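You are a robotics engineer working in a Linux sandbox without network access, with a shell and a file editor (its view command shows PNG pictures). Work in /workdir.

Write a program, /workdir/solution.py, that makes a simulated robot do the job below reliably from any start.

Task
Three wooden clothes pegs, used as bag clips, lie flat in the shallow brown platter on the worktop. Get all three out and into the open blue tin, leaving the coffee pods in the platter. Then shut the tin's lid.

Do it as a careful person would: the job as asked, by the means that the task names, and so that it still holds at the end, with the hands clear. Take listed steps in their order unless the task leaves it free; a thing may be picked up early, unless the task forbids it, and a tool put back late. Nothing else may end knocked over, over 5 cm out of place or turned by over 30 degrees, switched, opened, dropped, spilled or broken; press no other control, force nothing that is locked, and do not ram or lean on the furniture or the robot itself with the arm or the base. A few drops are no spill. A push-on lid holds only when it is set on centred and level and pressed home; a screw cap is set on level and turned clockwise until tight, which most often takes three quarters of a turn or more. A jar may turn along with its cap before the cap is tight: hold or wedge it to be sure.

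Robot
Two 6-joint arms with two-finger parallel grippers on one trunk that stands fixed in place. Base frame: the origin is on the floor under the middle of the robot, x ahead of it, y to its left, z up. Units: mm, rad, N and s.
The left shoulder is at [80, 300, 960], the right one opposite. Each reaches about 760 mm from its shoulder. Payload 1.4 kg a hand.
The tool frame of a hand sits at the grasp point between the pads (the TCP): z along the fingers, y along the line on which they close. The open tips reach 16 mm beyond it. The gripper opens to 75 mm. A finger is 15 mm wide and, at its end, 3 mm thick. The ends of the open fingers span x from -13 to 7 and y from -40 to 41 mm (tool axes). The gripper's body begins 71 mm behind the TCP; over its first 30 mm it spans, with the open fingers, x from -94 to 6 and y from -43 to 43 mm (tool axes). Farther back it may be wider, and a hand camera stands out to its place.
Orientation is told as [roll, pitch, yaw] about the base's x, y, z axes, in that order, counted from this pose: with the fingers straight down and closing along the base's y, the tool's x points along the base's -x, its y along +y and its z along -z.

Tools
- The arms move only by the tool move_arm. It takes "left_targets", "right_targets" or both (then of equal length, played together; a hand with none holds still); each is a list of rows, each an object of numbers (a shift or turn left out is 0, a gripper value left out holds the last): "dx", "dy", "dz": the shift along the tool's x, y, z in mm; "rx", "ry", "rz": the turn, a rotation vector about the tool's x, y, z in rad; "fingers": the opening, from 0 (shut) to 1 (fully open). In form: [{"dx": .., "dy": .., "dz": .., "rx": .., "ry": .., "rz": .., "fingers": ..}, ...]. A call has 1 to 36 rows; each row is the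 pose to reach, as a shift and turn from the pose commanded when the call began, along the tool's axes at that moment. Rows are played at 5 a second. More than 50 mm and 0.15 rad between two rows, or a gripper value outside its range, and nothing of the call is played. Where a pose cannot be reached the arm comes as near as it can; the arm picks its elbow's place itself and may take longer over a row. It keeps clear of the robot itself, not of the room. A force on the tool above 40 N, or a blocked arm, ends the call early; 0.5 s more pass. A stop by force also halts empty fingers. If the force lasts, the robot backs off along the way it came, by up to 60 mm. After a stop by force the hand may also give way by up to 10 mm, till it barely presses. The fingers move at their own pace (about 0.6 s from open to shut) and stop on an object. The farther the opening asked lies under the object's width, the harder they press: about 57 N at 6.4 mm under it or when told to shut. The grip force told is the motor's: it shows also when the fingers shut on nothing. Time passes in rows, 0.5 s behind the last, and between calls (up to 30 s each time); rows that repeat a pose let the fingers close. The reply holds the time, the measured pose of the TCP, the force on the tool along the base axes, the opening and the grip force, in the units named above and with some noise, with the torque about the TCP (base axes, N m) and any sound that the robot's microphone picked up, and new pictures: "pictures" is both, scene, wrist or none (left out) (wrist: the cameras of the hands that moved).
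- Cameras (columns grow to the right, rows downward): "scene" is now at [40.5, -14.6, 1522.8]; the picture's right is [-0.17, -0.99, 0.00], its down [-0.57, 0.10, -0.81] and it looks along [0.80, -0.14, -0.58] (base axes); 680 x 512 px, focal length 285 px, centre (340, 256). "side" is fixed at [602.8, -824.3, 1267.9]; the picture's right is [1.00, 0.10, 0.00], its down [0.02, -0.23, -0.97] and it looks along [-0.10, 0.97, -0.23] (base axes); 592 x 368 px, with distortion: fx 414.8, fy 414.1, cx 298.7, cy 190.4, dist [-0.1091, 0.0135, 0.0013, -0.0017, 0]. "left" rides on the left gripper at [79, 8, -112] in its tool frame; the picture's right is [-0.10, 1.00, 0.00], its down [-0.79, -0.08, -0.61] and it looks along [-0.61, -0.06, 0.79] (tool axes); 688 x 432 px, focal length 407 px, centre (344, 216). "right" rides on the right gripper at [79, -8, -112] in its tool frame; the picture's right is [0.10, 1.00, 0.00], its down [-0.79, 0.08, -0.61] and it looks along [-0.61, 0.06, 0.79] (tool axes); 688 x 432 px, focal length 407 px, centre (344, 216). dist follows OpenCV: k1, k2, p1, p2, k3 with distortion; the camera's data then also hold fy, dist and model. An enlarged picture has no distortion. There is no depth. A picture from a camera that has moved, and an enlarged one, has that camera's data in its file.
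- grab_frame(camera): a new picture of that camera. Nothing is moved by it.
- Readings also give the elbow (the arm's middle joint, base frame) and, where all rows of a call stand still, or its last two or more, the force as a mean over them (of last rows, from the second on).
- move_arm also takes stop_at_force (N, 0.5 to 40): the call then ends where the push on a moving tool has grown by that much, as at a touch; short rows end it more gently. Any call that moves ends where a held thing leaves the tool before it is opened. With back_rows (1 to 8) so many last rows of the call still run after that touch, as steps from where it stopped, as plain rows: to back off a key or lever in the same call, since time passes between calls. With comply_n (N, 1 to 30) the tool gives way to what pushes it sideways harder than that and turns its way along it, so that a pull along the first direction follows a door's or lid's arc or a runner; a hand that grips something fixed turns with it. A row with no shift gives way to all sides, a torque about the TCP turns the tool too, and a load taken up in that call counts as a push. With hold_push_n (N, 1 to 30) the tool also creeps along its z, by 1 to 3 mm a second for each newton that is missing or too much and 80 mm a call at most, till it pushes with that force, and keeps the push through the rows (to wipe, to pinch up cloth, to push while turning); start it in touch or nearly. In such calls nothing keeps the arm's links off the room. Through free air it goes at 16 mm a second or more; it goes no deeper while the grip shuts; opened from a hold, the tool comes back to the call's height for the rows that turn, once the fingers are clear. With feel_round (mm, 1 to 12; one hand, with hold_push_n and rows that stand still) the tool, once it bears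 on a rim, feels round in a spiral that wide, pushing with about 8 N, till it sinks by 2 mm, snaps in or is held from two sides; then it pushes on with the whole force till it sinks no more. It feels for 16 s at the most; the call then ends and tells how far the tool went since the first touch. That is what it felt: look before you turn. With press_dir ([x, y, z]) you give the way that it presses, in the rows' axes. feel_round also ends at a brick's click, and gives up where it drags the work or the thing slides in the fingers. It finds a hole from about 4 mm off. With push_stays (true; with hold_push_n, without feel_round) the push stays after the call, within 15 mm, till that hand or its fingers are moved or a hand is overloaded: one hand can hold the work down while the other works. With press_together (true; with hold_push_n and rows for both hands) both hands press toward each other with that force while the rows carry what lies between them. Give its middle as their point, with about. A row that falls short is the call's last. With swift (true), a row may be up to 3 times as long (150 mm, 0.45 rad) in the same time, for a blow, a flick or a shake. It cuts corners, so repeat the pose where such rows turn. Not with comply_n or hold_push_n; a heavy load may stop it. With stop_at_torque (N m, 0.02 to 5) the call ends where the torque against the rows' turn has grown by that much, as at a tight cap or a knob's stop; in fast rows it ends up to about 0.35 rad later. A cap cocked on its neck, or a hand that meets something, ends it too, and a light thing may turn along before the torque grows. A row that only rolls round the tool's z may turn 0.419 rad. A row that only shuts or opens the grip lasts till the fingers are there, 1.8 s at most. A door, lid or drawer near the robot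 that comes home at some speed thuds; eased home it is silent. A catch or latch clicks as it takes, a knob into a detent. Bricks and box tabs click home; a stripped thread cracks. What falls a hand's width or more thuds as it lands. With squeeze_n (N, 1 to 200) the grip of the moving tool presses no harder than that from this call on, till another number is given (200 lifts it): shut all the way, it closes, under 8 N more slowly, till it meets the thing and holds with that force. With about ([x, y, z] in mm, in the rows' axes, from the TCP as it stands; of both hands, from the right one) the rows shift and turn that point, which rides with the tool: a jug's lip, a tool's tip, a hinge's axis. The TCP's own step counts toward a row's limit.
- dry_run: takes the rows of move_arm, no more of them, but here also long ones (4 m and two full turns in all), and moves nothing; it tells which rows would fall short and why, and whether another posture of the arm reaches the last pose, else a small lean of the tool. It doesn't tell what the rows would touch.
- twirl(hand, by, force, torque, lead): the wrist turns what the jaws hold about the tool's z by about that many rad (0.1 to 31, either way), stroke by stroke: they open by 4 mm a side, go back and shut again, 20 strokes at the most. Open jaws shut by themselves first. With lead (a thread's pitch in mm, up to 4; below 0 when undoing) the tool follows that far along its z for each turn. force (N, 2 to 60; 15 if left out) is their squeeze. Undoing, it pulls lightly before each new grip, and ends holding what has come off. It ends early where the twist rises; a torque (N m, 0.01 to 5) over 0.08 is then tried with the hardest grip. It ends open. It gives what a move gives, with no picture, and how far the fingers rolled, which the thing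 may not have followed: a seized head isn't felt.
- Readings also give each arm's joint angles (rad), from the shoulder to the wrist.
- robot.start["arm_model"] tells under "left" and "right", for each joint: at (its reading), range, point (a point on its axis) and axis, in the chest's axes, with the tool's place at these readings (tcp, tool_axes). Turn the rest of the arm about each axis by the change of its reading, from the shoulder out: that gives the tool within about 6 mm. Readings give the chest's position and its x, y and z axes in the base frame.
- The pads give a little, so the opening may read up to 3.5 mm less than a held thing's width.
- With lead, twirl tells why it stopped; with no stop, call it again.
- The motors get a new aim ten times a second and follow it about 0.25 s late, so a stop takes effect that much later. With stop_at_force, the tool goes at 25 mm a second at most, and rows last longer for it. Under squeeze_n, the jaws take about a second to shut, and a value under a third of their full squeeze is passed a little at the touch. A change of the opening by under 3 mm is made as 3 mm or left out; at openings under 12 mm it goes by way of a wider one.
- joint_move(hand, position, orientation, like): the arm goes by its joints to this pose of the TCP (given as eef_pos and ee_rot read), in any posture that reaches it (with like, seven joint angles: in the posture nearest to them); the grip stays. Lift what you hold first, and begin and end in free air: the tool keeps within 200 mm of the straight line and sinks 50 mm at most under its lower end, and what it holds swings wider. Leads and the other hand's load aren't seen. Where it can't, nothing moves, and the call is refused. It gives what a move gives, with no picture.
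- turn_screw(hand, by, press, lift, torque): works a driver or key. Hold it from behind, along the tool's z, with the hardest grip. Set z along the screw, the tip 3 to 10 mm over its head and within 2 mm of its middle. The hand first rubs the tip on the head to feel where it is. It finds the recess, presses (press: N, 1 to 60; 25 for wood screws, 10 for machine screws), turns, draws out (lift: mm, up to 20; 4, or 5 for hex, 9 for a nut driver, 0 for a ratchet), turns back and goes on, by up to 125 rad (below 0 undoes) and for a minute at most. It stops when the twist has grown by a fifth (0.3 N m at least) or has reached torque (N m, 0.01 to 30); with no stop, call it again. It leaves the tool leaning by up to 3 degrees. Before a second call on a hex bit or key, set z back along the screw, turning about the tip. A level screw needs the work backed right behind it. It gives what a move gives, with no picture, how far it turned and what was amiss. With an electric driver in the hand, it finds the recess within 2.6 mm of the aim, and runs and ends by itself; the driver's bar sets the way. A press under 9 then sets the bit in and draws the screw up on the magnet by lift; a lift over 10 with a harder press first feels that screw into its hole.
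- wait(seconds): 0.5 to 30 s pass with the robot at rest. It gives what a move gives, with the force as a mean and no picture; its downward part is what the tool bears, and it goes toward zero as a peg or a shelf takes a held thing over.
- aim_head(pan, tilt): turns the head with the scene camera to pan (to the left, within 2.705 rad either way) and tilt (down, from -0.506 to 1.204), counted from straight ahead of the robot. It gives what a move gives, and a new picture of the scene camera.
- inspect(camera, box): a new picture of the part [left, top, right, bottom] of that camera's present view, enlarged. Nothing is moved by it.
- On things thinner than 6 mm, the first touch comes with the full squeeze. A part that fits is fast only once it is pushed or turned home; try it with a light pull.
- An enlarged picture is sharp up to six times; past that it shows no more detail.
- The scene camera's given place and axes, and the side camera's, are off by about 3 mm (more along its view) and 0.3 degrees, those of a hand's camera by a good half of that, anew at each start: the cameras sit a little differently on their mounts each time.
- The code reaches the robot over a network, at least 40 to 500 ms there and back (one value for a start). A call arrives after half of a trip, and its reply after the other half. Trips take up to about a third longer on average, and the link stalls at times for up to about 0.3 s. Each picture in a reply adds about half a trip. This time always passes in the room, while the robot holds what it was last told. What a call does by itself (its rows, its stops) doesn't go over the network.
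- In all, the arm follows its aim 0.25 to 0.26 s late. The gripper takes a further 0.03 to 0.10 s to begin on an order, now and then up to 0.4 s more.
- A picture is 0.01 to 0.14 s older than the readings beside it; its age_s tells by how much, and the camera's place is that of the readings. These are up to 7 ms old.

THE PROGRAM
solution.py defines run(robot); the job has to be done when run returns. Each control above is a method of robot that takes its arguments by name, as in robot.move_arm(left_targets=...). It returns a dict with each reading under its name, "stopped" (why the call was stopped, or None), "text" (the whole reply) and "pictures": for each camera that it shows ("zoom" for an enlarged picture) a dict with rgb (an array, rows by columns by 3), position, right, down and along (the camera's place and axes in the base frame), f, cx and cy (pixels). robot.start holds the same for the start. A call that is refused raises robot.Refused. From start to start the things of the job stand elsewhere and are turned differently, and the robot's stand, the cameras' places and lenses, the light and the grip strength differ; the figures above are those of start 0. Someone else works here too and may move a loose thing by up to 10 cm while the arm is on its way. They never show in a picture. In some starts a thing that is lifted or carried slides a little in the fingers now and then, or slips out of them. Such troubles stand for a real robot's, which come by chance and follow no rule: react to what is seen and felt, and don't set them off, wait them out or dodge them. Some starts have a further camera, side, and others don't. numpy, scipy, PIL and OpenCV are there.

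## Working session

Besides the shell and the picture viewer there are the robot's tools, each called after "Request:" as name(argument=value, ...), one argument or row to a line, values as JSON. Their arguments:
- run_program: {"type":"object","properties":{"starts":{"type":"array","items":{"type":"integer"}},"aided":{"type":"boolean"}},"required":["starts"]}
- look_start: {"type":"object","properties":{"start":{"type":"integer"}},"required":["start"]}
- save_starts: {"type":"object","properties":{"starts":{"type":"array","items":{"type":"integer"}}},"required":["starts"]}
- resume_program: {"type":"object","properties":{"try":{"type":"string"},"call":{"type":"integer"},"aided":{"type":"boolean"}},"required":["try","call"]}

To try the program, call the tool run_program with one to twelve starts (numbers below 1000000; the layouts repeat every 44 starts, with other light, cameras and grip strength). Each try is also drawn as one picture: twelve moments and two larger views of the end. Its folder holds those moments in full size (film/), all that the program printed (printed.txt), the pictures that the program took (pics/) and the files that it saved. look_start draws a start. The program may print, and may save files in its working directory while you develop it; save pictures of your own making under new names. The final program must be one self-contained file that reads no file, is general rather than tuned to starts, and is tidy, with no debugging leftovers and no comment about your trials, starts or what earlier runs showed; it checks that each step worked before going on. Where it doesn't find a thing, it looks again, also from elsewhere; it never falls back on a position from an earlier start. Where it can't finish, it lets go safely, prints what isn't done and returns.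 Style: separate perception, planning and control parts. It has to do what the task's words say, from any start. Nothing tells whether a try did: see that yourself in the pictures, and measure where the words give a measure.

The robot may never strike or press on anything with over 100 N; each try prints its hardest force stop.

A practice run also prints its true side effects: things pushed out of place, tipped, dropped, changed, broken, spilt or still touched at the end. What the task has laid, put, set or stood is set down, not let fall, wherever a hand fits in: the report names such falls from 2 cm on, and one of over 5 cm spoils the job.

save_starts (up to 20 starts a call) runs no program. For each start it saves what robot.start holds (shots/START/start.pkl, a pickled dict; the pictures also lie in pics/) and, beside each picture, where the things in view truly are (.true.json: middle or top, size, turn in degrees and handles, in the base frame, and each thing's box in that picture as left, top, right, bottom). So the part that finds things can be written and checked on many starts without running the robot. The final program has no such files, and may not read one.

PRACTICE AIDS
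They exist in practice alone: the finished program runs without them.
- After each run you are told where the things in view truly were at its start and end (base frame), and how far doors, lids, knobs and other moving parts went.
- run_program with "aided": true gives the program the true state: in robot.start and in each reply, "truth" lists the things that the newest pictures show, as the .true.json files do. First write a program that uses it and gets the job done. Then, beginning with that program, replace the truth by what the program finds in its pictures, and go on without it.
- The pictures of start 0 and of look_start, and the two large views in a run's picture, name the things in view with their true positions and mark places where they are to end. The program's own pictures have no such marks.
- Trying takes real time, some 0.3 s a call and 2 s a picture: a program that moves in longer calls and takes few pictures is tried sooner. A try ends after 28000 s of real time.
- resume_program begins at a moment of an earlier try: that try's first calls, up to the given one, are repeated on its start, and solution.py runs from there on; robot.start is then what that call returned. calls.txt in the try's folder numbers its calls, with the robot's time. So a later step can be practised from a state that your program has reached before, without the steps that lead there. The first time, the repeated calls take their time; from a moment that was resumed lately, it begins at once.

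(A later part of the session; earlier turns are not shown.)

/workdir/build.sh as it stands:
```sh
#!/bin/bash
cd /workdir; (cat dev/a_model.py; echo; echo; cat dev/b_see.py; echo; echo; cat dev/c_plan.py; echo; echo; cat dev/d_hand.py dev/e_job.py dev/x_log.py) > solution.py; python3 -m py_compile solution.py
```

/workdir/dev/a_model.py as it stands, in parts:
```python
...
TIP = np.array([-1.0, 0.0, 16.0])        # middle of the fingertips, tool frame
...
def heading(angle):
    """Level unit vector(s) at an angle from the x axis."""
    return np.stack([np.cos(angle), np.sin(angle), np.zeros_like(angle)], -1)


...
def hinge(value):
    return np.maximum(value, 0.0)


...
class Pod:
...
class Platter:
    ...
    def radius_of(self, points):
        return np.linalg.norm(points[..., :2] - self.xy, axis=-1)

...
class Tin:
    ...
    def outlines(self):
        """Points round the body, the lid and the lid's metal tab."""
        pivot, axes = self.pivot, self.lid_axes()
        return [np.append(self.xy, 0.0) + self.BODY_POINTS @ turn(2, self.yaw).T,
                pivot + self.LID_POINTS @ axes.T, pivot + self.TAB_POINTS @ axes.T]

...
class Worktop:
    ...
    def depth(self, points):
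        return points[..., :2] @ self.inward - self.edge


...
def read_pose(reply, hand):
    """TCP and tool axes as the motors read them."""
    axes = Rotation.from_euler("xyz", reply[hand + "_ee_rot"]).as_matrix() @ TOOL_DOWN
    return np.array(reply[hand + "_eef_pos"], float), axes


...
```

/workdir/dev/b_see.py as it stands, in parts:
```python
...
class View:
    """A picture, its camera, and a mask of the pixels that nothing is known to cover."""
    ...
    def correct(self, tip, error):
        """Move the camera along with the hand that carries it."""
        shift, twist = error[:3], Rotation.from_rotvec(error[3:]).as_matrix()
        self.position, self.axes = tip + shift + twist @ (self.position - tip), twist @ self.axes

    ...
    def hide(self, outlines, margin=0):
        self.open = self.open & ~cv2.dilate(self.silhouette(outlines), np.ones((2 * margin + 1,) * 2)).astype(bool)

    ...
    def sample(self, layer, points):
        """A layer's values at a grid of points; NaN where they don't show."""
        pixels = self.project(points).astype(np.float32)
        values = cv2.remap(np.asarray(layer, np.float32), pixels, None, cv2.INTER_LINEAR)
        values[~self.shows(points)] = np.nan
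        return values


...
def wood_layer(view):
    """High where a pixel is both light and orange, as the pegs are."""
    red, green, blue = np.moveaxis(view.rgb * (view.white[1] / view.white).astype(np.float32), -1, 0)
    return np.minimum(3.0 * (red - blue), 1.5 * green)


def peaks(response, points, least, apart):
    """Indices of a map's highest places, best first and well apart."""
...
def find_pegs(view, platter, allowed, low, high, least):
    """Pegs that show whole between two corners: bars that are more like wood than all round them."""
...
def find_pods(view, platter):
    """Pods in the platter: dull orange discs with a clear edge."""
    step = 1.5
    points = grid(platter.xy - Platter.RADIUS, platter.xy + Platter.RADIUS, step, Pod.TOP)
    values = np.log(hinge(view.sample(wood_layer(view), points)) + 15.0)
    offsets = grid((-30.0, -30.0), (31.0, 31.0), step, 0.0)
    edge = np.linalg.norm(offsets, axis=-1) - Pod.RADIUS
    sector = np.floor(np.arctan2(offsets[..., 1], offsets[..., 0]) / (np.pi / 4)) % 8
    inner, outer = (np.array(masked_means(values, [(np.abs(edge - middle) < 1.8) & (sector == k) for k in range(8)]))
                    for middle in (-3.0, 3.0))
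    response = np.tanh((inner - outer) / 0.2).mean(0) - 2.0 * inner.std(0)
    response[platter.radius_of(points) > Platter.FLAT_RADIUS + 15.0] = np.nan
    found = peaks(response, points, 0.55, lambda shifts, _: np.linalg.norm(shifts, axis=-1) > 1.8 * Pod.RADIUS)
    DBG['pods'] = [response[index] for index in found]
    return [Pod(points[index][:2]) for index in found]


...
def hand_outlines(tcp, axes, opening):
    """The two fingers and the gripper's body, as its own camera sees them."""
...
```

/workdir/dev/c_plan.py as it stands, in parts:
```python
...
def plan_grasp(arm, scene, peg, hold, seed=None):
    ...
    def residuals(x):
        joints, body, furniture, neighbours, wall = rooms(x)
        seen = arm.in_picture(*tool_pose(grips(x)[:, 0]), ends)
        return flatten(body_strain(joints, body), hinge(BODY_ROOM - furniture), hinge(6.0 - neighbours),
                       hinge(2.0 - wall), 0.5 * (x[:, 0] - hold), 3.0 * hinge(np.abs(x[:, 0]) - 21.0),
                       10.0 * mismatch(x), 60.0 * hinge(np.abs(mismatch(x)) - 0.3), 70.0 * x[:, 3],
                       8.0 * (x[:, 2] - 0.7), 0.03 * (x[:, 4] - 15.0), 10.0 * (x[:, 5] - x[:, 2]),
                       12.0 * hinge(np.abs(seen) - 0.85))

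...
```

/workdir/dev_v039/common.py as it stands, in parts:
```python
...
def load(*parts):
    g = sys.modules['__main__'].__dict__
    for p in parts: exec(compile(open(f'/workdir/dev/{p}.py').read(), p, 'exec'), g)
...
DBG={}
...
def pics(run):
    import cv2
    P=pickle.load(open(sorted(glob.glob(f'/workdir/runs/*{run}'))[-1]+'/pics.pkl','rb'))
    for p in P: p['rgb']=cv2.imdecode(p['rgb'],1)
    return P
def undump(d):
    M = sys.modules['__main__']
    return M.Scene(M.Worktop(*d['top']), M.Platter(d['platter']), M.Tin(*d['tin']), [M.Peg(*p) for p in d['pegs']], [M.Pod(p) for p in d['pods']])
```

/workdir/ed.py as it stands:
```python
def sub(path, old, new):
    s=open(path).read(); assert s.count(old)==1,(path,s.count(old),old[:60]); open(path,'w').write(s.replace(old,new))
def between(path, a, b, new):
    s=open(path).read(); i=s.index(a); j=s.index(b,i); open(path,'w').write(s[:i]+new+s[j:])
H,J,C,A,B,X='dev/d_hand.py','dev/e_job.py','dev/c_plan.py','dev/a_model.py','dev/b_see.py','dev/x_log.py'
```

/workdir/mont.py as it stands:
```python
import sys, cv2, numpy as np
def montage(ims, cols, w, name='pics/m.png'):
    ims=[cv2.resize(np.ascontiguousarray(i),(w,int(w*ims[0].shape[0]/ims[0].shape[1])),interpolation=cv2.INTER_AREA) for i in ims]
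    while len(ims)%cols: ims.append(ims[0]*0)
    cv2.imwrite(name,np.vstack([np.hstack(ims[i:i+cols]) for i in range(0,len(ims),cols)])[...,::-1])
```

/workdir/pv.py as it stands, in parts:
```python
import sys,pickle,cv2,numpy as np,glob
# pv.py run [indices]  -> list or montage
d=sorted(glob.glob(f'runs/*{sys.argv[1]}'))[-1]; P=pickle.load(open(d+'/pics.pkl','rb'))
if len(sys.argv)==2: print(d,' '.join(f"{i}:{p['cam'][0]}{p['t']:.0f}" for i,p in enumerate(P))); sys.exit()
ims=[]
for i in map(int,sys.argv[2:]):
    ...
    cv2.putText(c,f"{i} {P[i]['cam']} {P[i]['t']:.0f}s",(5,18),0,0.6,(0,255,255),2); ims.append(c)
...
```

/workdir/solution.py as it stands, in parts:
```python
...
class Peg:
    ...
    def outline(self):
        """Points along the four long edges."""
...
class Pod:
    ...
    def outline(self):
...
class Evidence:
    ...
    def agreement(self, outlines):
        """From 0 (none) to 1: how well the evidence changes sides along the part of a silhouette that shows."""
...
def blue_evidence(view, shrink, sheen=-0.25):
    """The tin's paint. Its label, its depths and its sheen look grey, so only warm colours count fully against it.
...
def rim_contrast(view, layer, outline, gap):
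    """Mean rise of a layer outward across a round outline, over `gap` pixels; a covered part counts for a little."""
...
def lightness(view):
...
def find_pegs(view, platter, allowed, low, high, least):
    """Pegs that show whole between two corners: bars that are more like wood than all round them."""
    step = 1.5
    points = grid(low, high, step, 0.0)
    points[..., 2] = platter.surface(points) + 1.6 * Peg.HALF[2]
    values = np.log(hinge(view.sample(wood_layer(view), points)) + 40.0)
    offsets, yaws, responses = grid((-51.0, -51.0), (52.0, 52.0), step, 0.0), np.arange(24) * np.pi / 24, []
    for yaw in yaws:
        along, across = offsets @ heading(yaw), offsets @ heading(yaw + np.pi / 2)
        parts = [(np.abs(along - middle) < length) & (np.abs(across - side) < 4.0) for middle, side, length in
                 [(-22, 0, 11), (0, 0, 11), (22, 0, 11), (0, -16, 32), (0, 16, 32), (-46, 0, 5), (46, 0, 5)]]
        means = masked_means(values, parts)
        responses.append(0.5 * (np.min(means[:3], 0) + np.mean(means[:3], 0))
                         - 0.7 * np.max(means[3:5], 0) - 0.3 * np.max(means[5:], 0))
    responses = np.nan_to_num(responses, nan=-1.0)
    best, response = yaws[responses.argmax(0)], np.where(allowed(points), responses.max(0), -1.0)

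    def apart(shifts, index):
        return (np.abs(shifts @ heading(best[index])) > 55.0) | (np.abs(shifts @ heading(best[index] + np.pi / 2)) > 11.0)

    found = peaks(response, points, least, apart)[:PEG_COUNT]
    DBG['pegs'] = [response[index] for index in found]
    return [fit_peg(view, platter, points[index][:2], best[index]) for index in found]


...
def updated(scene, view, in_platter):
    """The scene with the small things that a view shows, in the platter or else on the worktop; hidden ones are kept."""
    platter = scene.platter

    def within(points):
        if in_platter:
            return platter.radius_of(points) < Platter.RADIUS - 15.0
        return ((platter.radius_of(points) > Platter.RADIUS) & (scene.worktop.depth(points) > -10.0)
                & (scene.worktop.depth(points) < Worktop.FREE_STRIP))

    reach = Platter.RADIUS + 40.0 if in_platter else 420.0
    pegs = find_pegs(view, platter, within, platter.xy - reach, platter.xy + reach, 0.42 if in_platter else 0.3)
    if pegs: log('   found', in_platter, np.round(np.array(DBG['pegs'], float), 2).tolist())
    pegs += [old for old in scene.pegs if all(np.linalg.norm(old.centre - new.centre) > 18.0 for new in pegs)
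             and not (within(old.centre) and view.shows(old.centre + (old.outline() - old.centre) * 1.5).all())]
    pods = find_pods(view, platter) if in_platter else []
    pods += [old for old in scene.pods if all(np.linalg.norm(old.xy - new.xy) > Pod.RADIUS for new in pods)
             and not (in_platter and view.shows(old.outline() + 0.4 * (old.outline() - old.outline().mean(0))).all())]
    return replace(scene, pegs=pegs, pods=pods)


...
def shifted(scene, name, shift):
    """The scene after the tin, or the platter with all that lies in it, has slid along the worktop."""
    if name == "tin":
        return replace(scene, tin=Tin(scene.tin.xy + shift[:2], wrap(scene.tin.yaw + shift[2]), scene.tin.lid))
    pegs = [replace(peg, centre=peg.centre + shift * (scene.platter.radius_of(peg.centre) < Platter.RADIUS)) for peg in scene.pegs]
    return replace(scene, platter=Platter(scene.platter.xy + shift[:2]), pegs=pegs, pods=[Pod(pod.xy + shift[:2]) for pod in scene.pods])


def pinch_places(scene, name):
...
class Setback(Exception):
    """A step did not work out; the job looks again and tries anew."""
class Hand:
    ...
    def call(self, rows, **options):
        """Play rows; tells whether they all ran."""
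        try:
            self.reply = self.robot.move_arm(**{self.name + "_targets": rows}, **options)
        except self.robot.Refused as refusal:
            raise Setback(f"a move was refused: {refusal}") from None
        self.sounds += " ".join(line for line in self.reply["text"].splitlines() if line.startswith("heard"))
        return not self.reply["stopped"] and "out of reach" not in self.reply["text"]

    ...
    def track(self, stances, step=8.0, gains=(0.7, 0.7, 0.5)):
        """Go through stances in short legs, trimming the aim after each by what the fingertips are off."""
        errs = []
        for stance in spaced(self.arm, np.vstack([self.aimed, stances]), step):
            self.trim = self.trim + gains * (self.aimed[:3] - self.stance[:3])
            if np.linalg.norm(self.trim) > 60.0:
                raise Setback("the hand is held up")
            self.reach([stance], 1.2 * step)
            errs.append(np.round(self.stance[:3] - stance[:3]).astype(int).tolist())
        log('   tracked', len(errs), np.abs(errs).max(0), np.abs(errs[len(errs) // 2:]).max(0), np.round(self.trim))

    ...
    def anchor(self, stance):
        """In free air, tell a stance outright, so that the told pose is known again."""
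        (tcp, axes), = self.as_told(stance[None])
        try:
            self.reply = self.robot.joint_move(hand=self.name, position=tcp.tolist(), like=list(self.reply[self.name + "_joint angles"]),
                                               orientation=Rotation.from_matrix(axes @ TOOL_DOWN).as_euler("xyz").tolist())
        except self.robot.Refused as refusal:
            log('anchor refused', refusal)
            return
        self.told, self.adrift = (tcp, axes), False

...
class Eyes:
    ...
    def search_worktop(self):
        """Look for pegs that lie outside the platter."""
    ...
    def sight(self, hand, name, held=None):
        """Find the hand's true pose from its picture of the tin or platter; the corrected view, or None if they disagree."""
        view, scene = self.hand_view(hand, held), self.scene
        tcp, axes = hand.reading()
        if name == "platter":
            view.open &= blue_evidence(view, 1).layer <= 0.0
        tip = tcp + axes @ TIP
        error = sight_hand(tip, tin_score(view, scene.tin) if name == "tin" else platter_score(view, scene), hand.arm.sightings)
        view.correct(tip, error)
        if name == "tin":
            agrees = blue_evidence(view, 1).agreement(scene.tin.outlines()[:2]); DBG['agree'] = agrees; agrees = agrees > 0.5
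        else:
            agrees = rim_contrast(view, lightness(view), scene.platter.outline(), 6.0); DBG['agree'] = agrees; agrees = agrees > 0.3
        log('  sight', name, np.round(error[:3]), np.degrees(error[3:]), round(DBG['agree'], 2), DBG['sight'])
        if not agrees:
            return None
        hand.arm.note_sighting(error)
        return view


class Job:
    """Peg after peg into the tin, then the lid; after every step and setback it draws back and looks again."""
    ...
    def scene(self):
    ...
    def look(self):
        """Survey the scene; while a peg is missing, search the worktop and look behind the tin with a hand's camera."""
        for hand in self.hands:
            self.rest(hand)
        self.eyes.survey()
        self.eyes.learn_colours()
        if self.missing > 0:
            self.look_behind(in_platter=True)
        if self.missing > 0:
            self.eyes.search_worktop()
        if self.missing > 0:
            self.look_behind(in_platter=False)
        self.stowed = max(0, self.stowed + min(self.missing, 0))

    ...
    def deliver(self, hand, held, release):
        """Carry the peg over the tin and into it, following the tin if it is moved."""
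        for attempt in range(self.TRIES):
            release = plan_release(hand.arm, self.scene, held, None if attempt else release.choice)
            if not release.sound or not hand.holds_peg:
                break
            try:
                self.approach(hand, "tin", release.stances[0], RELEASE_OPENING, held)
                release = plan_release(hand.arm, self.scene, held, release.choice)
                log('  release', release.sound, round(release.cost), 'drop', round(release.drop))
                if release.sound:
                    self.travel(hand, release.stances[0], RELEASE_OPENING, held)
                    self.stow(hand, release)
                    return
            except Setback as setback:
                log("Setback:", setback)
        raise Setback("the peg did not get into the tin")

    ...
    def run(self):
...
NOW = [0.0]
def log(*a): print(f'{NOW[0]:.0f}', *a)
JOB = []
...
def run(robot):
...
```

Request:
run_program(
  starts=[888,902,932,946,919,893],
  aided=true,
)

```text
start 888: the program ran to its end; ended at 142 s after 105 calls; force stops 0; side effects: none; picture: runs/041_start888/film.png
truly, at the start (base frame, mm): clothes peg middle [755.0, 45.0, 891.0], turned 0.0 degrees; soda tin middle [591.0, 23.0, 937.0], turned 71.0 degrees; clothes peg middle [752.0, 5.0, 891.0], turned 0.0 degrees; clothes peg middle [784.0, -48.0, 891.0], turned 8.0 degrees; soda tin lid middle [534.0, 43.0, 1040.0], turned to 105.0 degrees (shut 0.0, open 105.0); coffee maker switch middle [796.0, 410.0, 898.0], turned to -10.0 degrees (shut -10.0, open 10.0); sink left door middle [575.0, -328.0, 494.0], turned to 0.0 degrees (shut 0.0, open 105.0); baking cupboard door middle [575.0, 362.0, 494.0], turned to 0.0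 degrees (shut 0.0, open 105.0)
truly, at the end (base frame, mm): clothes peg middle [755.0, 45.0, 891.0], turned 0.0 degrees; soda tin middle [585.0, 18.0, 937.0], turned 73.0 degrees; clothes peg middle [752.0, 5.0, 891.0], turned 0.0 degrees; clothes peg middle [784.0, -48.0, 891.0], turned 8.0 degrees; soda tin lid middle [528.0, 35.0, 1040.0], turned to 103.0 degrees (shut 0.0, open 105.0)
truly, parts that move: soda tin lid turns from 0 (shut) to 105 (open) degrees: 105 at the start, 103 to 105 on the way, 103 at the end; coffee maker switch turns from -10 (shut) to 10 (open) degrees: -10 at the start, -10 to -10 on the way, -10 at the end; sink left door turns from 0 (shut) to 105 (open) degrees: 0 at the start, 0 to 0 on the way, 0 at the end; baking cupboard door turns from 0 (shut) to 105 (open) degrees: 0 at the start, 0 to 0 on the way, 0 at the end; cutlery drawer slides from 0 (shut) to 368 (open) mm: 0 at the start, 0 to 0 on the way, 0 at the end; pod machine lid turns from 0 (shut) to 100 (open) degrees: -0 at the start, -0 to -0 on the way, -0 at the end

start 902: the program ran to its end; ended at 164 s after 99 calls; force stops 0; side effects: none; picture: runs/041_start902/film.png
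truly, at the start (base frame, mm): clothes peg middle [755.0, 45.0, 891.0], turned 0.0 degrees; soda tin middle [575.0, 40.0, 937.0], turned 108.0 degrees; clothes peg middle [752.0, 5.0, 891.0], turned 0.0 degrees; clothes peg middle [784.0, -48.0, 891.0], turned 8.0 degrees; soda tin lid middle [517.0, 21.0, 1040.0], turned to 105.0 degrees (shut 0.0, open 105.0); sink left door middle [575.0, -328.0, 494.0], turned to 0.0 degrees (shut 0.0, open 105.0); baking cupboard door middle [575.0, 362.0, 494.0], turned to 0.0 degrees (shut 0.0, open 105.0)
truly, at the end (base frame, mm): clothes peg middle [755.0, 45.0, 891.0], turned 0.0 degrees; soda tin middle [574.0, 50.0, 937.0], turned 108.0 degrees; clothes peg middle [752.0, 5.0, 891.0], turned 0.0 degrees; clothes peg middle [784.0, -48.0, 891.0], turned 8.0 degrees; soda tin lid middle [517.0, 31.0, 1040.0], turned to 104.4 degrees (shut 0.0, open 105.0)
truly, parts that move: soda tin lid turns from 0 (shut) to 105 (open) degrees: 105 at the start, 104.3 to 105 on the way, 104.4 at the end; sink left door turns from 0 (shut) to 105 (open) degrees: 0 at the start, 0 to 0 on the way, 0 at the end; baking cupboard door turns from 0 (shut) to 105 (open) degrees: 0 at the start, 0 to 0 on the way, 0 at the end; pod machine lid turns from 0 (shut) to 100 (open) degrees: -0 at the start, -0 to -0 on the way, -0 at the end; cutlery drawer slides from 0 (shut) to 368 (open) mm: 0 at the start, 0 to 0 on the way, 0 at the end; coffee maker switch turns from -10 (shut) to 10 (open) degrees: -10 at the start, -10 to -10 on the way, -10 at the end

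start 932: the program ran to its end; ended at 158 s after 114 calls; force stops 0; side effects: none; picture: runs/041_start932/film.png
truly, at the start (base frame, mm): clothes peg middle [755.0, 45.0, 891.0], turned 0.0 degrees; soda tin middle [591.0, 23.0, 937.0], turned 71.0 degrees; clothes peg middle [752.0, 5.0, 891.0], turned 0.0 degrees; clothes peg middle [784.0, -48.0, 891.0], turned 8.0 degrees; soda tin lid middle [534.0, 43.0, 1040.0], turned to 105.0 degrees (shut 0.0, open 105.0); coffee maker switch middle [796.0, 410.0, 898.0], turned to -10.0 degrees (shut -10.0, open 10.0); sink left door middle [575.0, -328.0, 494.0], turned to 0.0 degrees (shut 0.0, open 105.0); baking cupboard door middle [575.0, 362.0, 494.0], turned to 0.0 degrees (shut 0.0, open 105.0)
truly, at the end (base frame, mm): clothes peg middle [755.0, 45.0, 891.0], turned 0.0 degrees; soda tin middle [585.0, 17.0, 937.0], turned 71.0 degrees; clothes peg middle [752.0, 5.0, 891.0], turned 0.0 degrees; clothes peg middle [784.0, -48.0, 891.0], turned 8.0 degrees; soda tin lid middle [528.0, 36.0, 1040.0], turned to 104.7 degrees (shut 0.0, open 105.0)
truly, parts that move: soda tin lid turns from 0 (shut) to 105 (open) degrees: 105 at the start, 104.6 to 105 on the way, 104.7 at the end; coffee maker switch turns from -10 (shut) to 10 (open) degrees: -10 at the start, -10 to -10 on the way, -10 at the end; sink left door turns from 0 (shut) to 105 (open) degrees: 0 at the start, 0 to 0 on the way, 0 at the end; baking cupboard door turns from 0 (shut) to 105 (open) degrees: 0 at the start, 0 to 0 on the way, 0 at the end; pod machine lid turns from 0 (shut) to 100 (open) degrees: -0 at the start, -0 to -0 on the way, -0 at the end; cutlery drawer slides from 0 (shut) to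 368 (open) mm: 0 at the start, 0 to 0 on the way, 0 at the end

start 946: the program ran to its end; ended at 139 s after 101 calls; force stops 0; side effects: none; picture: runs/041_start946/film.png
truly, at the start (base frame, mm): clothes peg middle [755.0, 45.0, 891.0], turned 0.0 degrees; soda tin middle [575.0, 40.0, 937.0], turned 108.0 degrees; clothes peg middle [752.0, 5.0, 891.0], turned 0.0 degrees; clothes peg middle [784.0, -48.0, 891.0], turned 8.0 degrees; soda tin lid middle [517.0, 21.0, 1040.0], turned to 105.0 degrees (shut 0.0, open 105.0); coffee maker switch middle [796.0, 410.0, 898.0], turned to -10.0 degrees (shut -10.0, open 10.0); sink left door middle [575.0, -328.0, 494.0], turned to 0.0 degrees (shut 0.0, open 105.0); baking cupboard door middle [575.0, 362.0, 494.0], turned to 0.0 degrees (shut 0.0, open 105.0)
truly, at the end (base frame, mm): clothes peg middle [755.0, 45.0, 891.0], turned 0.0 degrees; soda tin middle [570.0, 51.0, 937.0], turned 106.0 degrees; clothes peg middle [752.0, 5.0, 891.0], turned 0.0 degrees; clothes peg middle [784.0, -48.0, 891.0], turned 8.0 degrees; soda tin lid middle [513.0, 35.0, 1040.0], turned to 102.9 degrees (shut 0.0, open 105.0)
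truly, parts that move: soda tin lid turns from 0 (shut) to 105 (open) degrees: 105 at the start, 102.9 to 105 on the way, 102.9 at the end; coffee maker switch turns from -10 (shut) to 10 (open) degrees: -10 at the start, -10 to -10 on the way, -10 at the end; sink left door turns from 0 (shut) to 105 (open) degrees: 0 at the start, 0 to 0 on the way, 0 at the end; baking cupboard door turns from 0 (shut) to 105 (open) degrees: 0 at the start, 0 to 0 on the way, 0 at the end; pod machine lid turns from 0 (shut) to 100 (open) degrees: -0 at the start, -0 to -0 on the way, -0 at the end; cutlery drawer slides from 0 (shut) to 368 (open) mm: 0 at the start, 0 to 0 on the way, 0 at the end

start 919: the program ran to its end; ended at 162 s after 117 calls; force stops 0; side effects: none; picture: runs/041_start919/film.png
truly, at the start (base frame, mm): clothes peg middle [705.0, 195.0, 891.0], turned 0.0 degrees; soda tin middle [529.0, 152.0, 937.0], turned 66.0 degrees; clothes peg middle [702.0, 155.0, 891.0], turned 0.0 degrees; clothes peg middle [734.0, 102.0, 891.0], turned 8.0 degrees; soda tin lid middle [474.0, 177.0, 1040.0], turned to 105.0 degrees (shut 0.0, open 105.0); cutlery drawer middle [700.0, 162.0, 728.0], slid to 0.0 (shut 0.0, open 368.0); platter middle [760.0, 170.0, 899.0], turned 0.0 degrees; coffee pod middle [771.0, 200.0, 897.0], turned 0.0 degrees; coffee pod middle [800.0, 150.0, 897.0], turned 0.0 degrees; sink left door middle [525.0, -178.0, 494.0], turned to 0.0 degrees (shut 0.0, open 105.0); coffee pod middle [817.0, 200.0, 897.0], turned 0.0 degrees; coffee maker switch middle [746.0, 560.0, 898.0], turned to -10.0 degrees (shut -10.0, open 10.0)
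truly, at the end (base frame, mm): clothes peg middle [705.0, 195.0, 891.0], turned 0.0 degrees; soda tin middle [518.0, 170.0, 937.0], turned 65.0 degrees; clothes peg middle [702.0, 155.0, 891.0], turned 0.0 degrees; clothes peg middle [734.0, 102.0, 891.0], turned 8.0 degrees; soda tin lid middle [464.0, 195.0, 1040.0], turned to 103.5 degrees (shut 0.0, open 105.0)
truly, parts that move: soda tin lid turns from 0 (shut) to 105 (open) degrees: 105 at the start, 103 to 105 on the way, 103.5 at the end; cutlery drawer slides from 0 (shut) to 368 (open) mm: 0 at the start, 0 to 0 on the way, 0 at the end; sink left door turns from 0 (shut) to 105 (open) degrees: 0 at the start, 0 to 0 on the way, 0 at the end; coffee maker switch turns from -10 (shut) to 10 (open) degrees: -10 at the start, -10 to -10 on the way, -10 at the end; pod machine lid turns from 0 (shut) to 100 (open) degrees: -0 at the start, -0 to -0 on the way, -0 at the end; kettle lid turns from 0 (shut) to 82 (open) degrees: -0 at the start, -0 to -0 on the way, -0 at the end

start 893: the program ran to its end; ended at 139 s after 101 calls; force stops 0; side effects: none; picture: runs/041_start893/film.png
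truly, at the start (base frame, mm): clothes peg middle [805.0, -105.0, 891.0], turned 0.0 degrees; soda tin middle [629.0, 82.0, 937.0], turned -133.0 degrees; clothes peg middle [802.0, -145.0, 891.0], turned 0.0 degrees; clothes peg middle [834.0, -198.0, 891.0], turned 8.0 degrees; soda tin lid middle [673.0, 40.0, 1040.0], turned to 105.0 degrees (shut 0.0, open 105.0); coffee maker switch middle [846.0, 260.0, 898.0], turned to -10.0 degrees (shut -10.0, open 10.0)
truly, at the end (base frame, mm): clothes peg middle [805.0, -105.0, 891.0], turned 0.0 degrees; soda tin middle [630.0, 76.0, 937.0], turned -134.0 degrees; clothes peg middle [802.0, -145.0, 891.0], turned 0.0 degrees; clothes peg middle [834.0, -198.0, 891.0], turned 8.0 degrees; soda tin lid middle [673.0, 33.0, 1040.0], turned to 104.9 degrees (shut 0.0, open 105.0)
truly, parts that move: soda tin lid turns from 0 (shut) to 105 (open) degrees: 105 at the start, 104.6 to 105 on the way, 104.9 at the end; coffee maker switch turns from -10 (shut) to 10 (open) degrees: -10 at the start, -10 to -10 on the way, -10 at the end; pod machine lid turns from 0 (shut) to 100 (open) degrees: -0 at the start, -0 to -0 on the way, -0 at the end; cutlery drawer slides from 0 (shut) to 368 (open) mm: 0 at the start, 0 to 0 on the way, 0 at the end
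```

```bash
cd /workdir && ./build.sh; grep -hE "RESULT|Setback|STOP|  ! " runs/041*/log.txt | cut -c1-130; python3 pv.py 040_start135 | tr ' ' '\n' | grep -E ':(r|l|s)' | tr '\n' ' '
```

```text
83 RESULT asked [  0.4 126.  -40.1] got [  2.1 127.  -42.4] 105
141 RESULT asked [  -2.1 -127.    42.4] got [  -6.1 -131.5   44.7] 105
74 RESULT asked [   0.4 -126.    40.1] got [  -2.  -123.4   39.8] 105
138 RESULT asked [  2.  123.4 -39.8] got [  3.9 117.2 -41.1] 105
100 RESULT asked [  0.4 126.   40.1] got [ 12.9 115.8  33.7] 105
162 RESULT asked [ -12.9 -115.8  -33.7] got [ -12.8 -106.1  -34.7] 105
101 RESULT asked [  0.4 126.   40.1] got [  2.8 113.9  40.5] 105
161 RESULT asked [  -2.8 -113.9  -40.5] got [-12.2 -95.9 -43.7] 105
95 RESULT asked [  0.  126.  -40.1] got [  0.2 129.8 -42.8] 105
157 RESULT asked [  -0.2 -129.8   42.8] got [  -4.7 -135.5   42.8] 105
82 RESULT asked [ -0.4 126.   40.1] got [  6.2 117.3  39.7] 105
138 RESULT asked [  -6.2 -117.3  -39.7] got [  -9.5 -105.9  -42.3] 105
0:s6 3:l6 4:r6 8:l24 15:l35 23:l74 28:s112 38:l132 46:l168 53:s207 60:r220 63:r227 64:s265 75:l284 84:l319 90:s362 96:l373 103:s404 
```

```bash
cd /workdir && python3 pv.py 040_start154 | tr ' ' '\n' | grep -E ':(r|l|s)' | tr '\n' ' '; grep -h " scene " runs/039*/log.txt runs/040*/log.txt runs/029*/log.txt | awk '{print $(NF-2)}' | sort | uniq -c
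```

```text
0:s8 3:l8 4:r8 8:l18 11:l65 14:s111 27:l135 35:s189 45:l204 53:l235 61:s273 74:l290 83:l323 89:s366 94:l381 96:s419 107:l434 114:s481 122:l494 132:l530 142:s571 150:l581 160:s637 165:l644 167:s692 174:l706 179:s739       3 1
      4 2
    163 3
     45 4
      5 5
```

```bash
cd /workdir && python3 ov.py 2 040_start154:98 040_start154:107 040_start154:117 040_start154:122 040_start154:143 040_start154:150
```

```text
(no output)
```

View /workdir/pics/m.png

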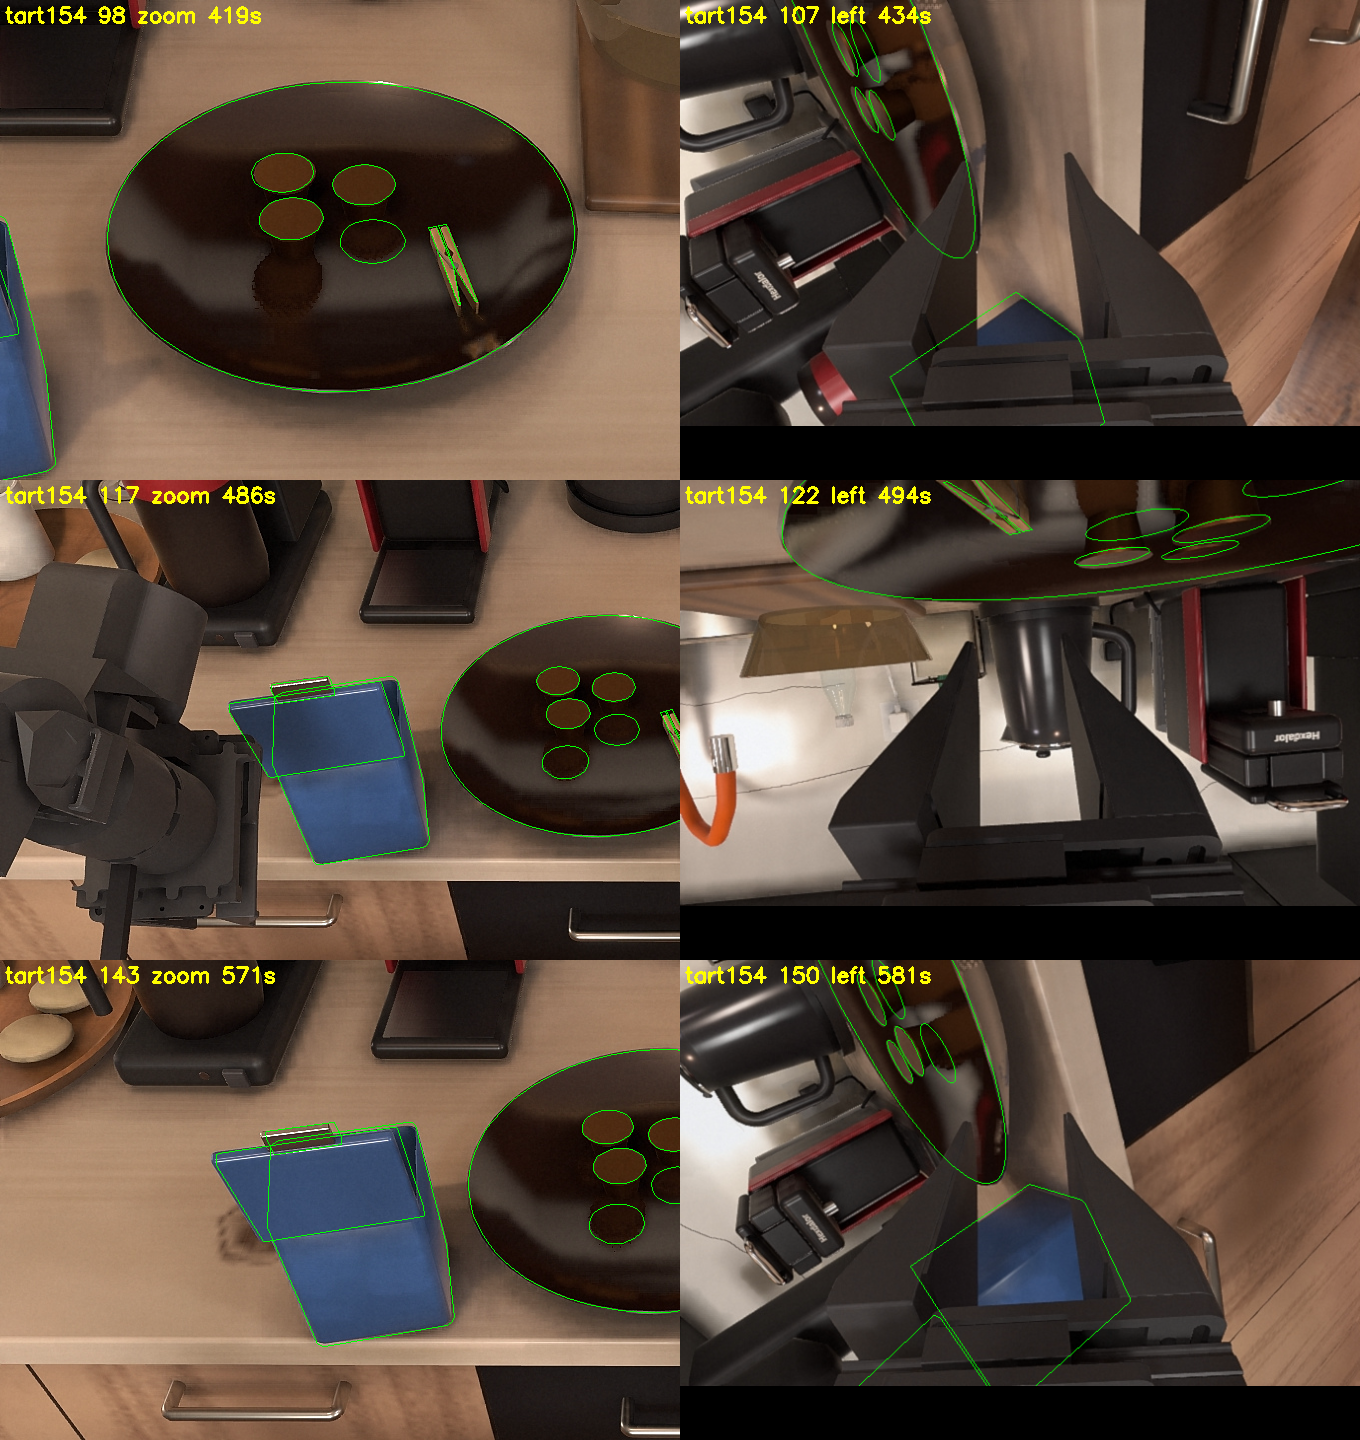

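```bash
cd /workdir && cat > t26.py <<'E'
exec(open("t21.py").read().split("if __name__")[0])
rows=[]
for d in sorted(glob.glob('runs/02[139]*')+glob.glob('runs/039*')+glob.glob('runs/040*')):
    if not os.path.exists(d+'/pics.pkl') or d[5:] in('021_start104','023_start119'): continue
    P=pickle.load(open(d+'/pics.pkl','rb')); n=0
    for i,p in enumerate(P[:-3]):
        look=p['cam'] in('left','right') and p['position'][2]>1040 and p['scene'] and p['cam'] in p['scene']['white']
        if not (p['cam']=='scene' and P[i+2]['cam']=='zoom' and P[i+3]['scene']) and not look: continue
        q=p if look else P[i+2]; D=P[i+1 if look else i+3]['scene']; sc=undump(D)
        v=View(dict(q,rgb=cv2.imdecode(q['rgb'],1)),D['white'][q['cam'] if look else 'scene'])
        if look:
            if not D['err'][q['cam']]: continue
            tcp,ax=read_pose(q['reply'],q['cam']); v.hide(hand_outlines(tcp,ax,34),3); v.correct(tcp+ax@TIP,D['err'][q['cam']][-1])
        else:
            n+=1
            if n>3: continue
        v.hide(sc.tin.outlines(),4); R=np.array([sc.worktop.inward,sc.worktop.along]).T
        true=[sc.platter.xy+R@x for x in ([11,30],[40,-20],[57,30])]
        for pod,r in zip(find_pods(v,sc.platter),DBG['pods']):
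            pts=np.append(pod.xy,Pod.TOP)+17*heading(np.arange(24)*np.pi/12)
            rows.append((look,min(np.linalg.norm(pod.xy-t) for t in true)<16,np.nanmean(v.sample(wood_layer(v),pts[None]))/v.white[1],r))
R=np.array(rows,float); np.set_printoptions(precision=2)
for l in (0,1):
  for t in (1,0):
    x=R[(R[:,0]==l)&(R[:,1]==t)]
    if len(x): print('hand' if l else 'head','true' if t else 'false',len(x),np.percentile(x[:,2],[0,2,10,50,90,98,100]),np.percentile(x[:,3],[0,10,50,90,100]))
E
time python3 t26.py
```

```text
head true 447 [0.17 0.19 0.22 0.3  0.43 0.48 0.52] [0.69 0.85 0.93 0.97 0.99]
head false 34 [0.11 0.11 0.12 0.15 0.18 0.18 0.19] [0.55 0.57 0.62 0.7  0.74]
hand true 241 [0.14 0.18 0.27 0.46 0.68 0.74 0.89] [0.55 0.81 0.95 0.98 0.99]
hand false 59 [0.11 0.11 0.14 0.28 0.58 0.7  0.73] [0.55 0.56 0.69 0.96 0.98]
real	0m40.177s
user	0m38.581s
sys	0m0.817s
```

```bash
cd /workdir && cat >> t26.py <<'E'
H=R[R[:,0]==0]
for k in (0,0.5,1,2,3):
  for cap in (0.25,0.3,9):
    s=H[:,3]+k*np.minimum(H[:,2],cap); print(k,cap,'true low',np.sort(s[H[:,1]==1])[:6],'false high',np.sort(s[H[:,1]==0])[-4:])
G=R[(R[:,0]==1)&(R[:,1]==0)]; print(np.round(G[:,2:],2).tolist())
E
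python3 t26.py | tail -17
```

```text
hand false 59 [0.11 0.11 0.14 0.28 0.58 0.7  0.73] [0.55 0.56 0.69 0.96 0.98]
0 0.25 true low [0.69 0.7  0.72 0.72 0.72 0.73] false high [0.71 0.71 0.72 0.74]
0 0.3 true low [0.69 0.7  0.72 0.72 0.72 0.73] false high [0.71 0.71 0.72 0.74]
0 9 true low [0.69 0.7  0.72 0.72 0.72 0.73] false high [0.71 0.71 0.72 0.74]
0.5 0.25 true low [0.81 0.82 0.82 0.82 0.83 0.83] false high [0.77 0.77 0.79 0.8 ]
0.5 0.3 true low [0.81 0.82 0.82 0.82 0.83 0.83] false high [0.77 0.77 0.79 0.8 ]
0.5 9 true low [0.81 0.82 0.82 0.82 0.83 0.83] false high [0.77 0.77 0.79 0.8 ]
1 0.25 true low [0.92 0.92 0.92 0.92 0.92 0.93] false high [0.84 0.85 0.85 0.87]
1 0.3 true low [0.92 0.92 0.92 0.92 0.92 0.93] false high [0.84 0.85 0.85 0.87]
1 9 true low [0.92 0.92 0.92 0.92 0.92 0.93] false high [0.84 0.85 0.85 0.87]
2 0.25 true low [1.1  1.11 1.11 1.11 1.13 1.13] false high [0.99 0.99 1.01 1.02]
2 0.3 true low [1.1  1.11 1.11 1.11 1.13 1.13] false high [0.99 0.99 1.01 1.02]
2 9 true low [1.1  1.11 1.11 1.11 1.13 1.13] false high [0.99 0.99 1.01 1.02]
3 0.25 true low [1.28 1.3  1.31 1.31 1.32 1.32] false high [1.16 1.16 1.17 1.19]
3 0.3 true low [1.28 1.3  1.31 1.31 1.32 1.32] false high [1.16 1.16 1.17 1.19]
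3 9 true low [1.28 1.3  1.31 1.31 1.32 1.32] false high [1.16 1.16 1.17 1.19]
[[0.2, 0.69], [0.21, 0.64], [0.19, 0.65], [0.15, 0.77], [0.4, 0.88], [0.11, 0.63], [0.27, 0.81], [0.22, 0.75], [0.28, 0.62], [0.4, 0.86], [0.25, 0.6], [0.4, 0.86], [0.26, 0.61], [0.18, 0.63], [0.2, 0.59], [0.21, 0.58], [0.6, 0.95], [0.42, 0.87], [0.3, 0.69], [0.56, 0.96], [0.41, 0.88], [0.21, 0.65], [0.33, 0.62], [0.58, 0.95], [0.41, 0.86], [0.22, 0.72], [0.24, 0.61], [0.33, 0.55], [0.55, 0.98], [0.42, 0.92], [0.2, 0.73], [0.37, 0.71], [0.23, 0.63], [0.18, 0.6], [0.12, 0.55], [0.12, 0.58], [0.63, 0.97], [0.58, 0.96], [0.7, 0.96], [0.39, 0.59], [0.23, 0.56], [0.28, 0.57], [0.45, 0.55], [0.73, 0.96], [0.67, 0.95], [0.15, 0.56], [0.15, 0.56], [0.11, 0.55], [0.4, 0.6], [0.68, 0.98], [0.22, 0.66], [0.12, 0.68], [0.4, 0.94], [0.42, 0.92], [0.39, 0.84], [0.26, 0.69], [0.13, 0.63], [0.41, 0.9], [0.42, 0.9]]
```

```bash
cd /workdir && cat > e2.py <<'E'
from ed import *
sub(B,'''    response = np.tanh((inner - outer) / 0.2).mean(0) - 2.0 * inner.std(0)
''','''    brightness = (np.exp(inner.mean(0)) - 15.0) / view.white[1]       # their mirror images in the glaze are darker
    response = np.tanh((inner - outer) / 0.2).mean(0) - 2.0 * inner.std(0) + 2.0 * np.minimum(brightness, 0.25)
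''')
sub(B,'found = peaks(response, points, 0.55,','found = peaks(response, points, 1.06,')
sub(C,'12.0 * hinge(np.abs(seen) - 0.85))','14.0 * hinge(np.abs(seen) - 0.8))')
E
python3 e2.py; python3 t26.py | head -4
cat > t27.py <<'E'
exec(open("t21.py").read().split("if __name__")[0])
out=[]
for d in sorted(glob.glob('runs/02[139]*')+glob.glob('runs/039*')+glob.glob('runs/040*'))[int(sys.argv[1])::2]:
    if not os.path.exists(d+'/pics.pkl') or d[5:] in('021_start104','023_start119'): continue
    P=pickle.load(open(d+'/pics.pkl','rb')); S=[i for i,p in enumerate(P[:-3]) if p['cam']=='scene' and P[i+3]['scene']]
    for i in S[-1:]:
        D=P[i+3]['scene']; sc=undump(D); q=P[i+1]; v=View(dict(q,rgb=cv2.imdecode(q['rgb'],1)),D['white']['scene']); v.hide(sc.tin.outlines(),3)
        within=lambda x:(sc.platter.radius_of(x)>Platter.RADIUS)&(sc.worktop.depth(x)>-10)&(sc.worktop.depth(x)<Worktop.FREE_STRIP)
        f=find_pegs(v,sc.platter,within,sc.tin.xy-220,sc.tin.xy+220,0.1)
        if f: out.append((round(float(DBG['pegs'][0]),2),d[5:],i+1,np.round(f[0].centre[:2]-sc.platter.xy).tolist()))
        else: out.append((0,))
print(len(out),sorted(out)[::-1][:6])
E
(python3 t27.py 0 & python3 t27.py 1; wait); grep -h "found False" runs/*/log.txt | head
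```

```text
head true 447 [0.17 0.19 0.22 0.3  0.43 0.48 0.52] [1.1  1.28 1.43 1.47 1.49]
hand true 236 [0.17 0.21 0.29 0.46 0.68 0.74 0.89] [1.09 1.3  1.45 1.48 1.49]
hand false 39 [0.2  0.21 0.23 0.4  0.64 0.71 0.73] [1.07 1.1  1.36 1.46 1.48]
0 0.25 true low [1.1  1.1  1.11 1.11 1.12 1.12] false high []
27 [(0.3, '029_start125', 69, [-29.0, 156.0]), (0.23, '040_start143', 92, [-58.0, 136.0]), (0.22, '039_start122', 96, [-138.0, 115.0]), (0.19, '039_start135', 144, [-6.0, 159.0]), (0.19, '021_start89', 81, [-34.0, 156.0]), (0.18, '039_start137', 90, [-40.0, 150.0])]
27 [(0.64, '029_start122', 392, [-166.0, 105.0]), (0.25, '039_start134', 86, [-40.0, 149.0]), (0.25, '021_start113', 94, [-77.0, 130.0]), (0.24, '021_start106', 73, [-21.0, 157.0]), (0.22, '029_start131', 112, [-53.0, 146.0]), (0.2, '040_start146', 79, [-74.0, 126.0])]
137    found False [0.46]
244    found False [0.47]
675    found False [0.48]
711    found False [0.47]
421    found False [0.49]
1051    found False [0.53]
1145    found False [0.56]
1203    found False [0.62]
```

```bash
cd /workdir && cat > e3.py <<'E'
from ed import *
sub(B,'0.42 if in_platter else 0.3)','0.42 if in_platter else 0.38)')
sub(B,'''    DBG['pegs'] = [response[index] for index in found]
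''','''    DBG['pegs'] = [response[index] for index in found]
    DBG['top'] = (round(float(response.max()), 2), points[np.unravel_index(response.argmax(), response.shape)][:2] - platter.xy)
''')
sub(B,'''    if pegs: log('   found',''','''    if not in_platter: log('   worktop', *DBG['top'])
    if pegs: log('   found',''')
sub(J,'''        if self.missing > 0:
            self.eyes.search_worktop()''','''        if self.missing > 0 or not self.scene.pegs:     # a peg may have bounced out of the tin
            self.eyes.search_worktop()''')
between(J,'''        if name == "tin":
            agrees = blue''','''        if not agrees:''','''        if name == "tin":
            agrees = blue_evidence(view, 1).agreement(scene.tin.outlines()[:2]) > 0.5
        else:
            agrees = rim_contrast(view, lightness(view), scene.platter.outline(), 6.0) > 0.3
        log('  sight', name, np.round(error[:3]), np.degrees(error[3:]), round(blue_evidence(view, 1).agreement(scene.tin.outlines()[:2]) if name == "tin" else rim_contrast(view, lightness(view), scene.platter.outline(), 6.0), 2), DBG['sight'])
''')
s=open(J).read().replace('log("Setback:", setback)','print("Setback:", setback)'); open(J,'w').write(s)
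sub(H,'''        errs = []
''','''        DBG['errs'] = errs = []
''')
sub(H,'''            errs.append(''','''            DBG['errs'].append(''')
sub(H,'''            log('anchor refused', refusal)
            return''','''            raise Setback(f"a move was refused: {refusal}") from None''')
sub(X,'''def log(*a): print(f'{NOW[0]:.0f}', *a)''','''import builtins
def log(*a): builtins.print(f'{NOW[0]:.0f}', *a)
print = log''')
E
python3 e3.py; grep -n "anchor" dev/*.py; grep -c "anchor refused" runs/*/log.txt | grep -v ":0"
cat > final.py <<'E'
import re
parts=[open(f'dev/{p}.py').read().strip('\n') for p in ('a_model','b_see','c_plan','d_hand','e_job')]
text='\n\n\n'.join(parts)+'\n\n\ndef run(robot):\n    Job(robot).run()\n'
text=''.join(l for l in text.splitlines(True) if not re.match(r'\s*((if .*: )?log\(|DBG)',l))
assert 'DBG' not in text and not re.search(r'(?<![.\w])log\(',text)
open('solution.py','w').write(text); compile(text,'solution.py','exec')
E
python3 final.py; wc solution.py; awk 'length>130' solution.py | wc -l; python3 -c "import pyflakes" ; python3 -c "import pylint"
```

```text
dev/d_hand.py:114:    def anchor(self, stance):
dev/e_job.py:174:            hand.anchor(stance)
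 1932 11030 94774 solution.py
11Traceback (most recent call last):
  File "<string>", line 1, in <module>
    import pyflakes
ModuleNotFoundError: No module named 'pyflakes'
Traceback (most recent call last):
  File "<string>", line 1, in <module>
    import pylint
ModuleNotFoundError: No module named 'pylint'
```

```bash
cd /workdir && cat > e4.py <<'E'
from ed import *
sub(H,'''        except self.robot.Refused as refusal:
            raise Setback(f"a move was refused: {refusal}") from None
        self.told, self.adrift''','''        except self.robot.Refused:
            return      # the estimate serves till the next chance
        self.told, self.adrift''')
E
python3 e4.py; python3 final.py; cat > lint.py <<'E'
import ast,re,collections
src=open('solution.py').read(); T=ast.parse(src)
uses=collections.Counter(n.id for n in ast.walk(T) if isinstance(n,ast.Name) and isinstance(n.ctx,ast.Load))+collections.Counter(n.attr for n in ast.walk(T) if isinstance(n,ast.Attribute) and isinstance(n.ctx,ast.Load))
defs=[]
for n in ast.walk(T):
    if isinstance(n,(ast.FunctionDef,ast.ClassDef)): defs.append(n.name)
    if isinstance(n,(ast.Import,ast.ImportFrom)): defs+=[a.asname or a.name for a in n.names]
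    if isinstance(n,ast.Attribute) and isinstance(n.ctx,ast.Store): defs.append(n.attr)
    if isinstance(n,(ast.Module,ast.ClassDef)):
        for s in n.body:
            if isinstance(s,ast.Assign): defs+=[t.id for t in s.targets if isinstance(t,ast.Name)]
            if isinstance(s,ast.AnnAssign): defs.append(s.target.id)
print('unused',sorted({d for d in defs if not uses[d]}))
for f in ast.walk(T):
    if isinstance(f,ast.FunctionDef):
        L={n.id for n in ast.walk(f) if isinstance(n,ast.Name) and isinstance(n.ctx,ast.Load)}
        S={n.id for n in ast.walk(f) if isinstance(n,ast.Name) and isinstance(n.ctx,ast.Store)}|{a.arg for a in f.args.args}
        u=S-L-{'_','self'}
        if u: print(f.name,u)
import builtins
known=set(defs)|set(dir(builtins))|{n.id for n in ast.walk(T) if isinstance(n,ast.Name) and isinstance(n.ctx,ast.Store)}|{n.arg for n in ast.walk(T) if isinstance(n,ast.arg)}|{n.name for n in ast.walk(T) if isinstance(n,ast.ExceptHandler)}
print('undefined',{n.id for n in ast.walk(T) if isinstance(n,ast.Name)}-known)
print([ (i+1,len(l)) for i,l in enumerate(src.splitlines()) if len(l)>125])
E
python3 lint.py; ./build.sh
```

```text
unused ['__init__']
blue_places {'count'}
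pick {'touched'}
undefined set()
[(367, 137), (515, 127), (556, 134), (636, 130), (787, 131), (788, 127), (799, 128), (801, 139), (1030, 126), (1112, 131), (1139, 128), (1171, 135), (1201, 131), (1202, 137), (1305, 128), (1427, 126), (1469, 137), (1505, 135), (1587, 129), (1641, 128), (1790, 131), (1796, 127)]
```

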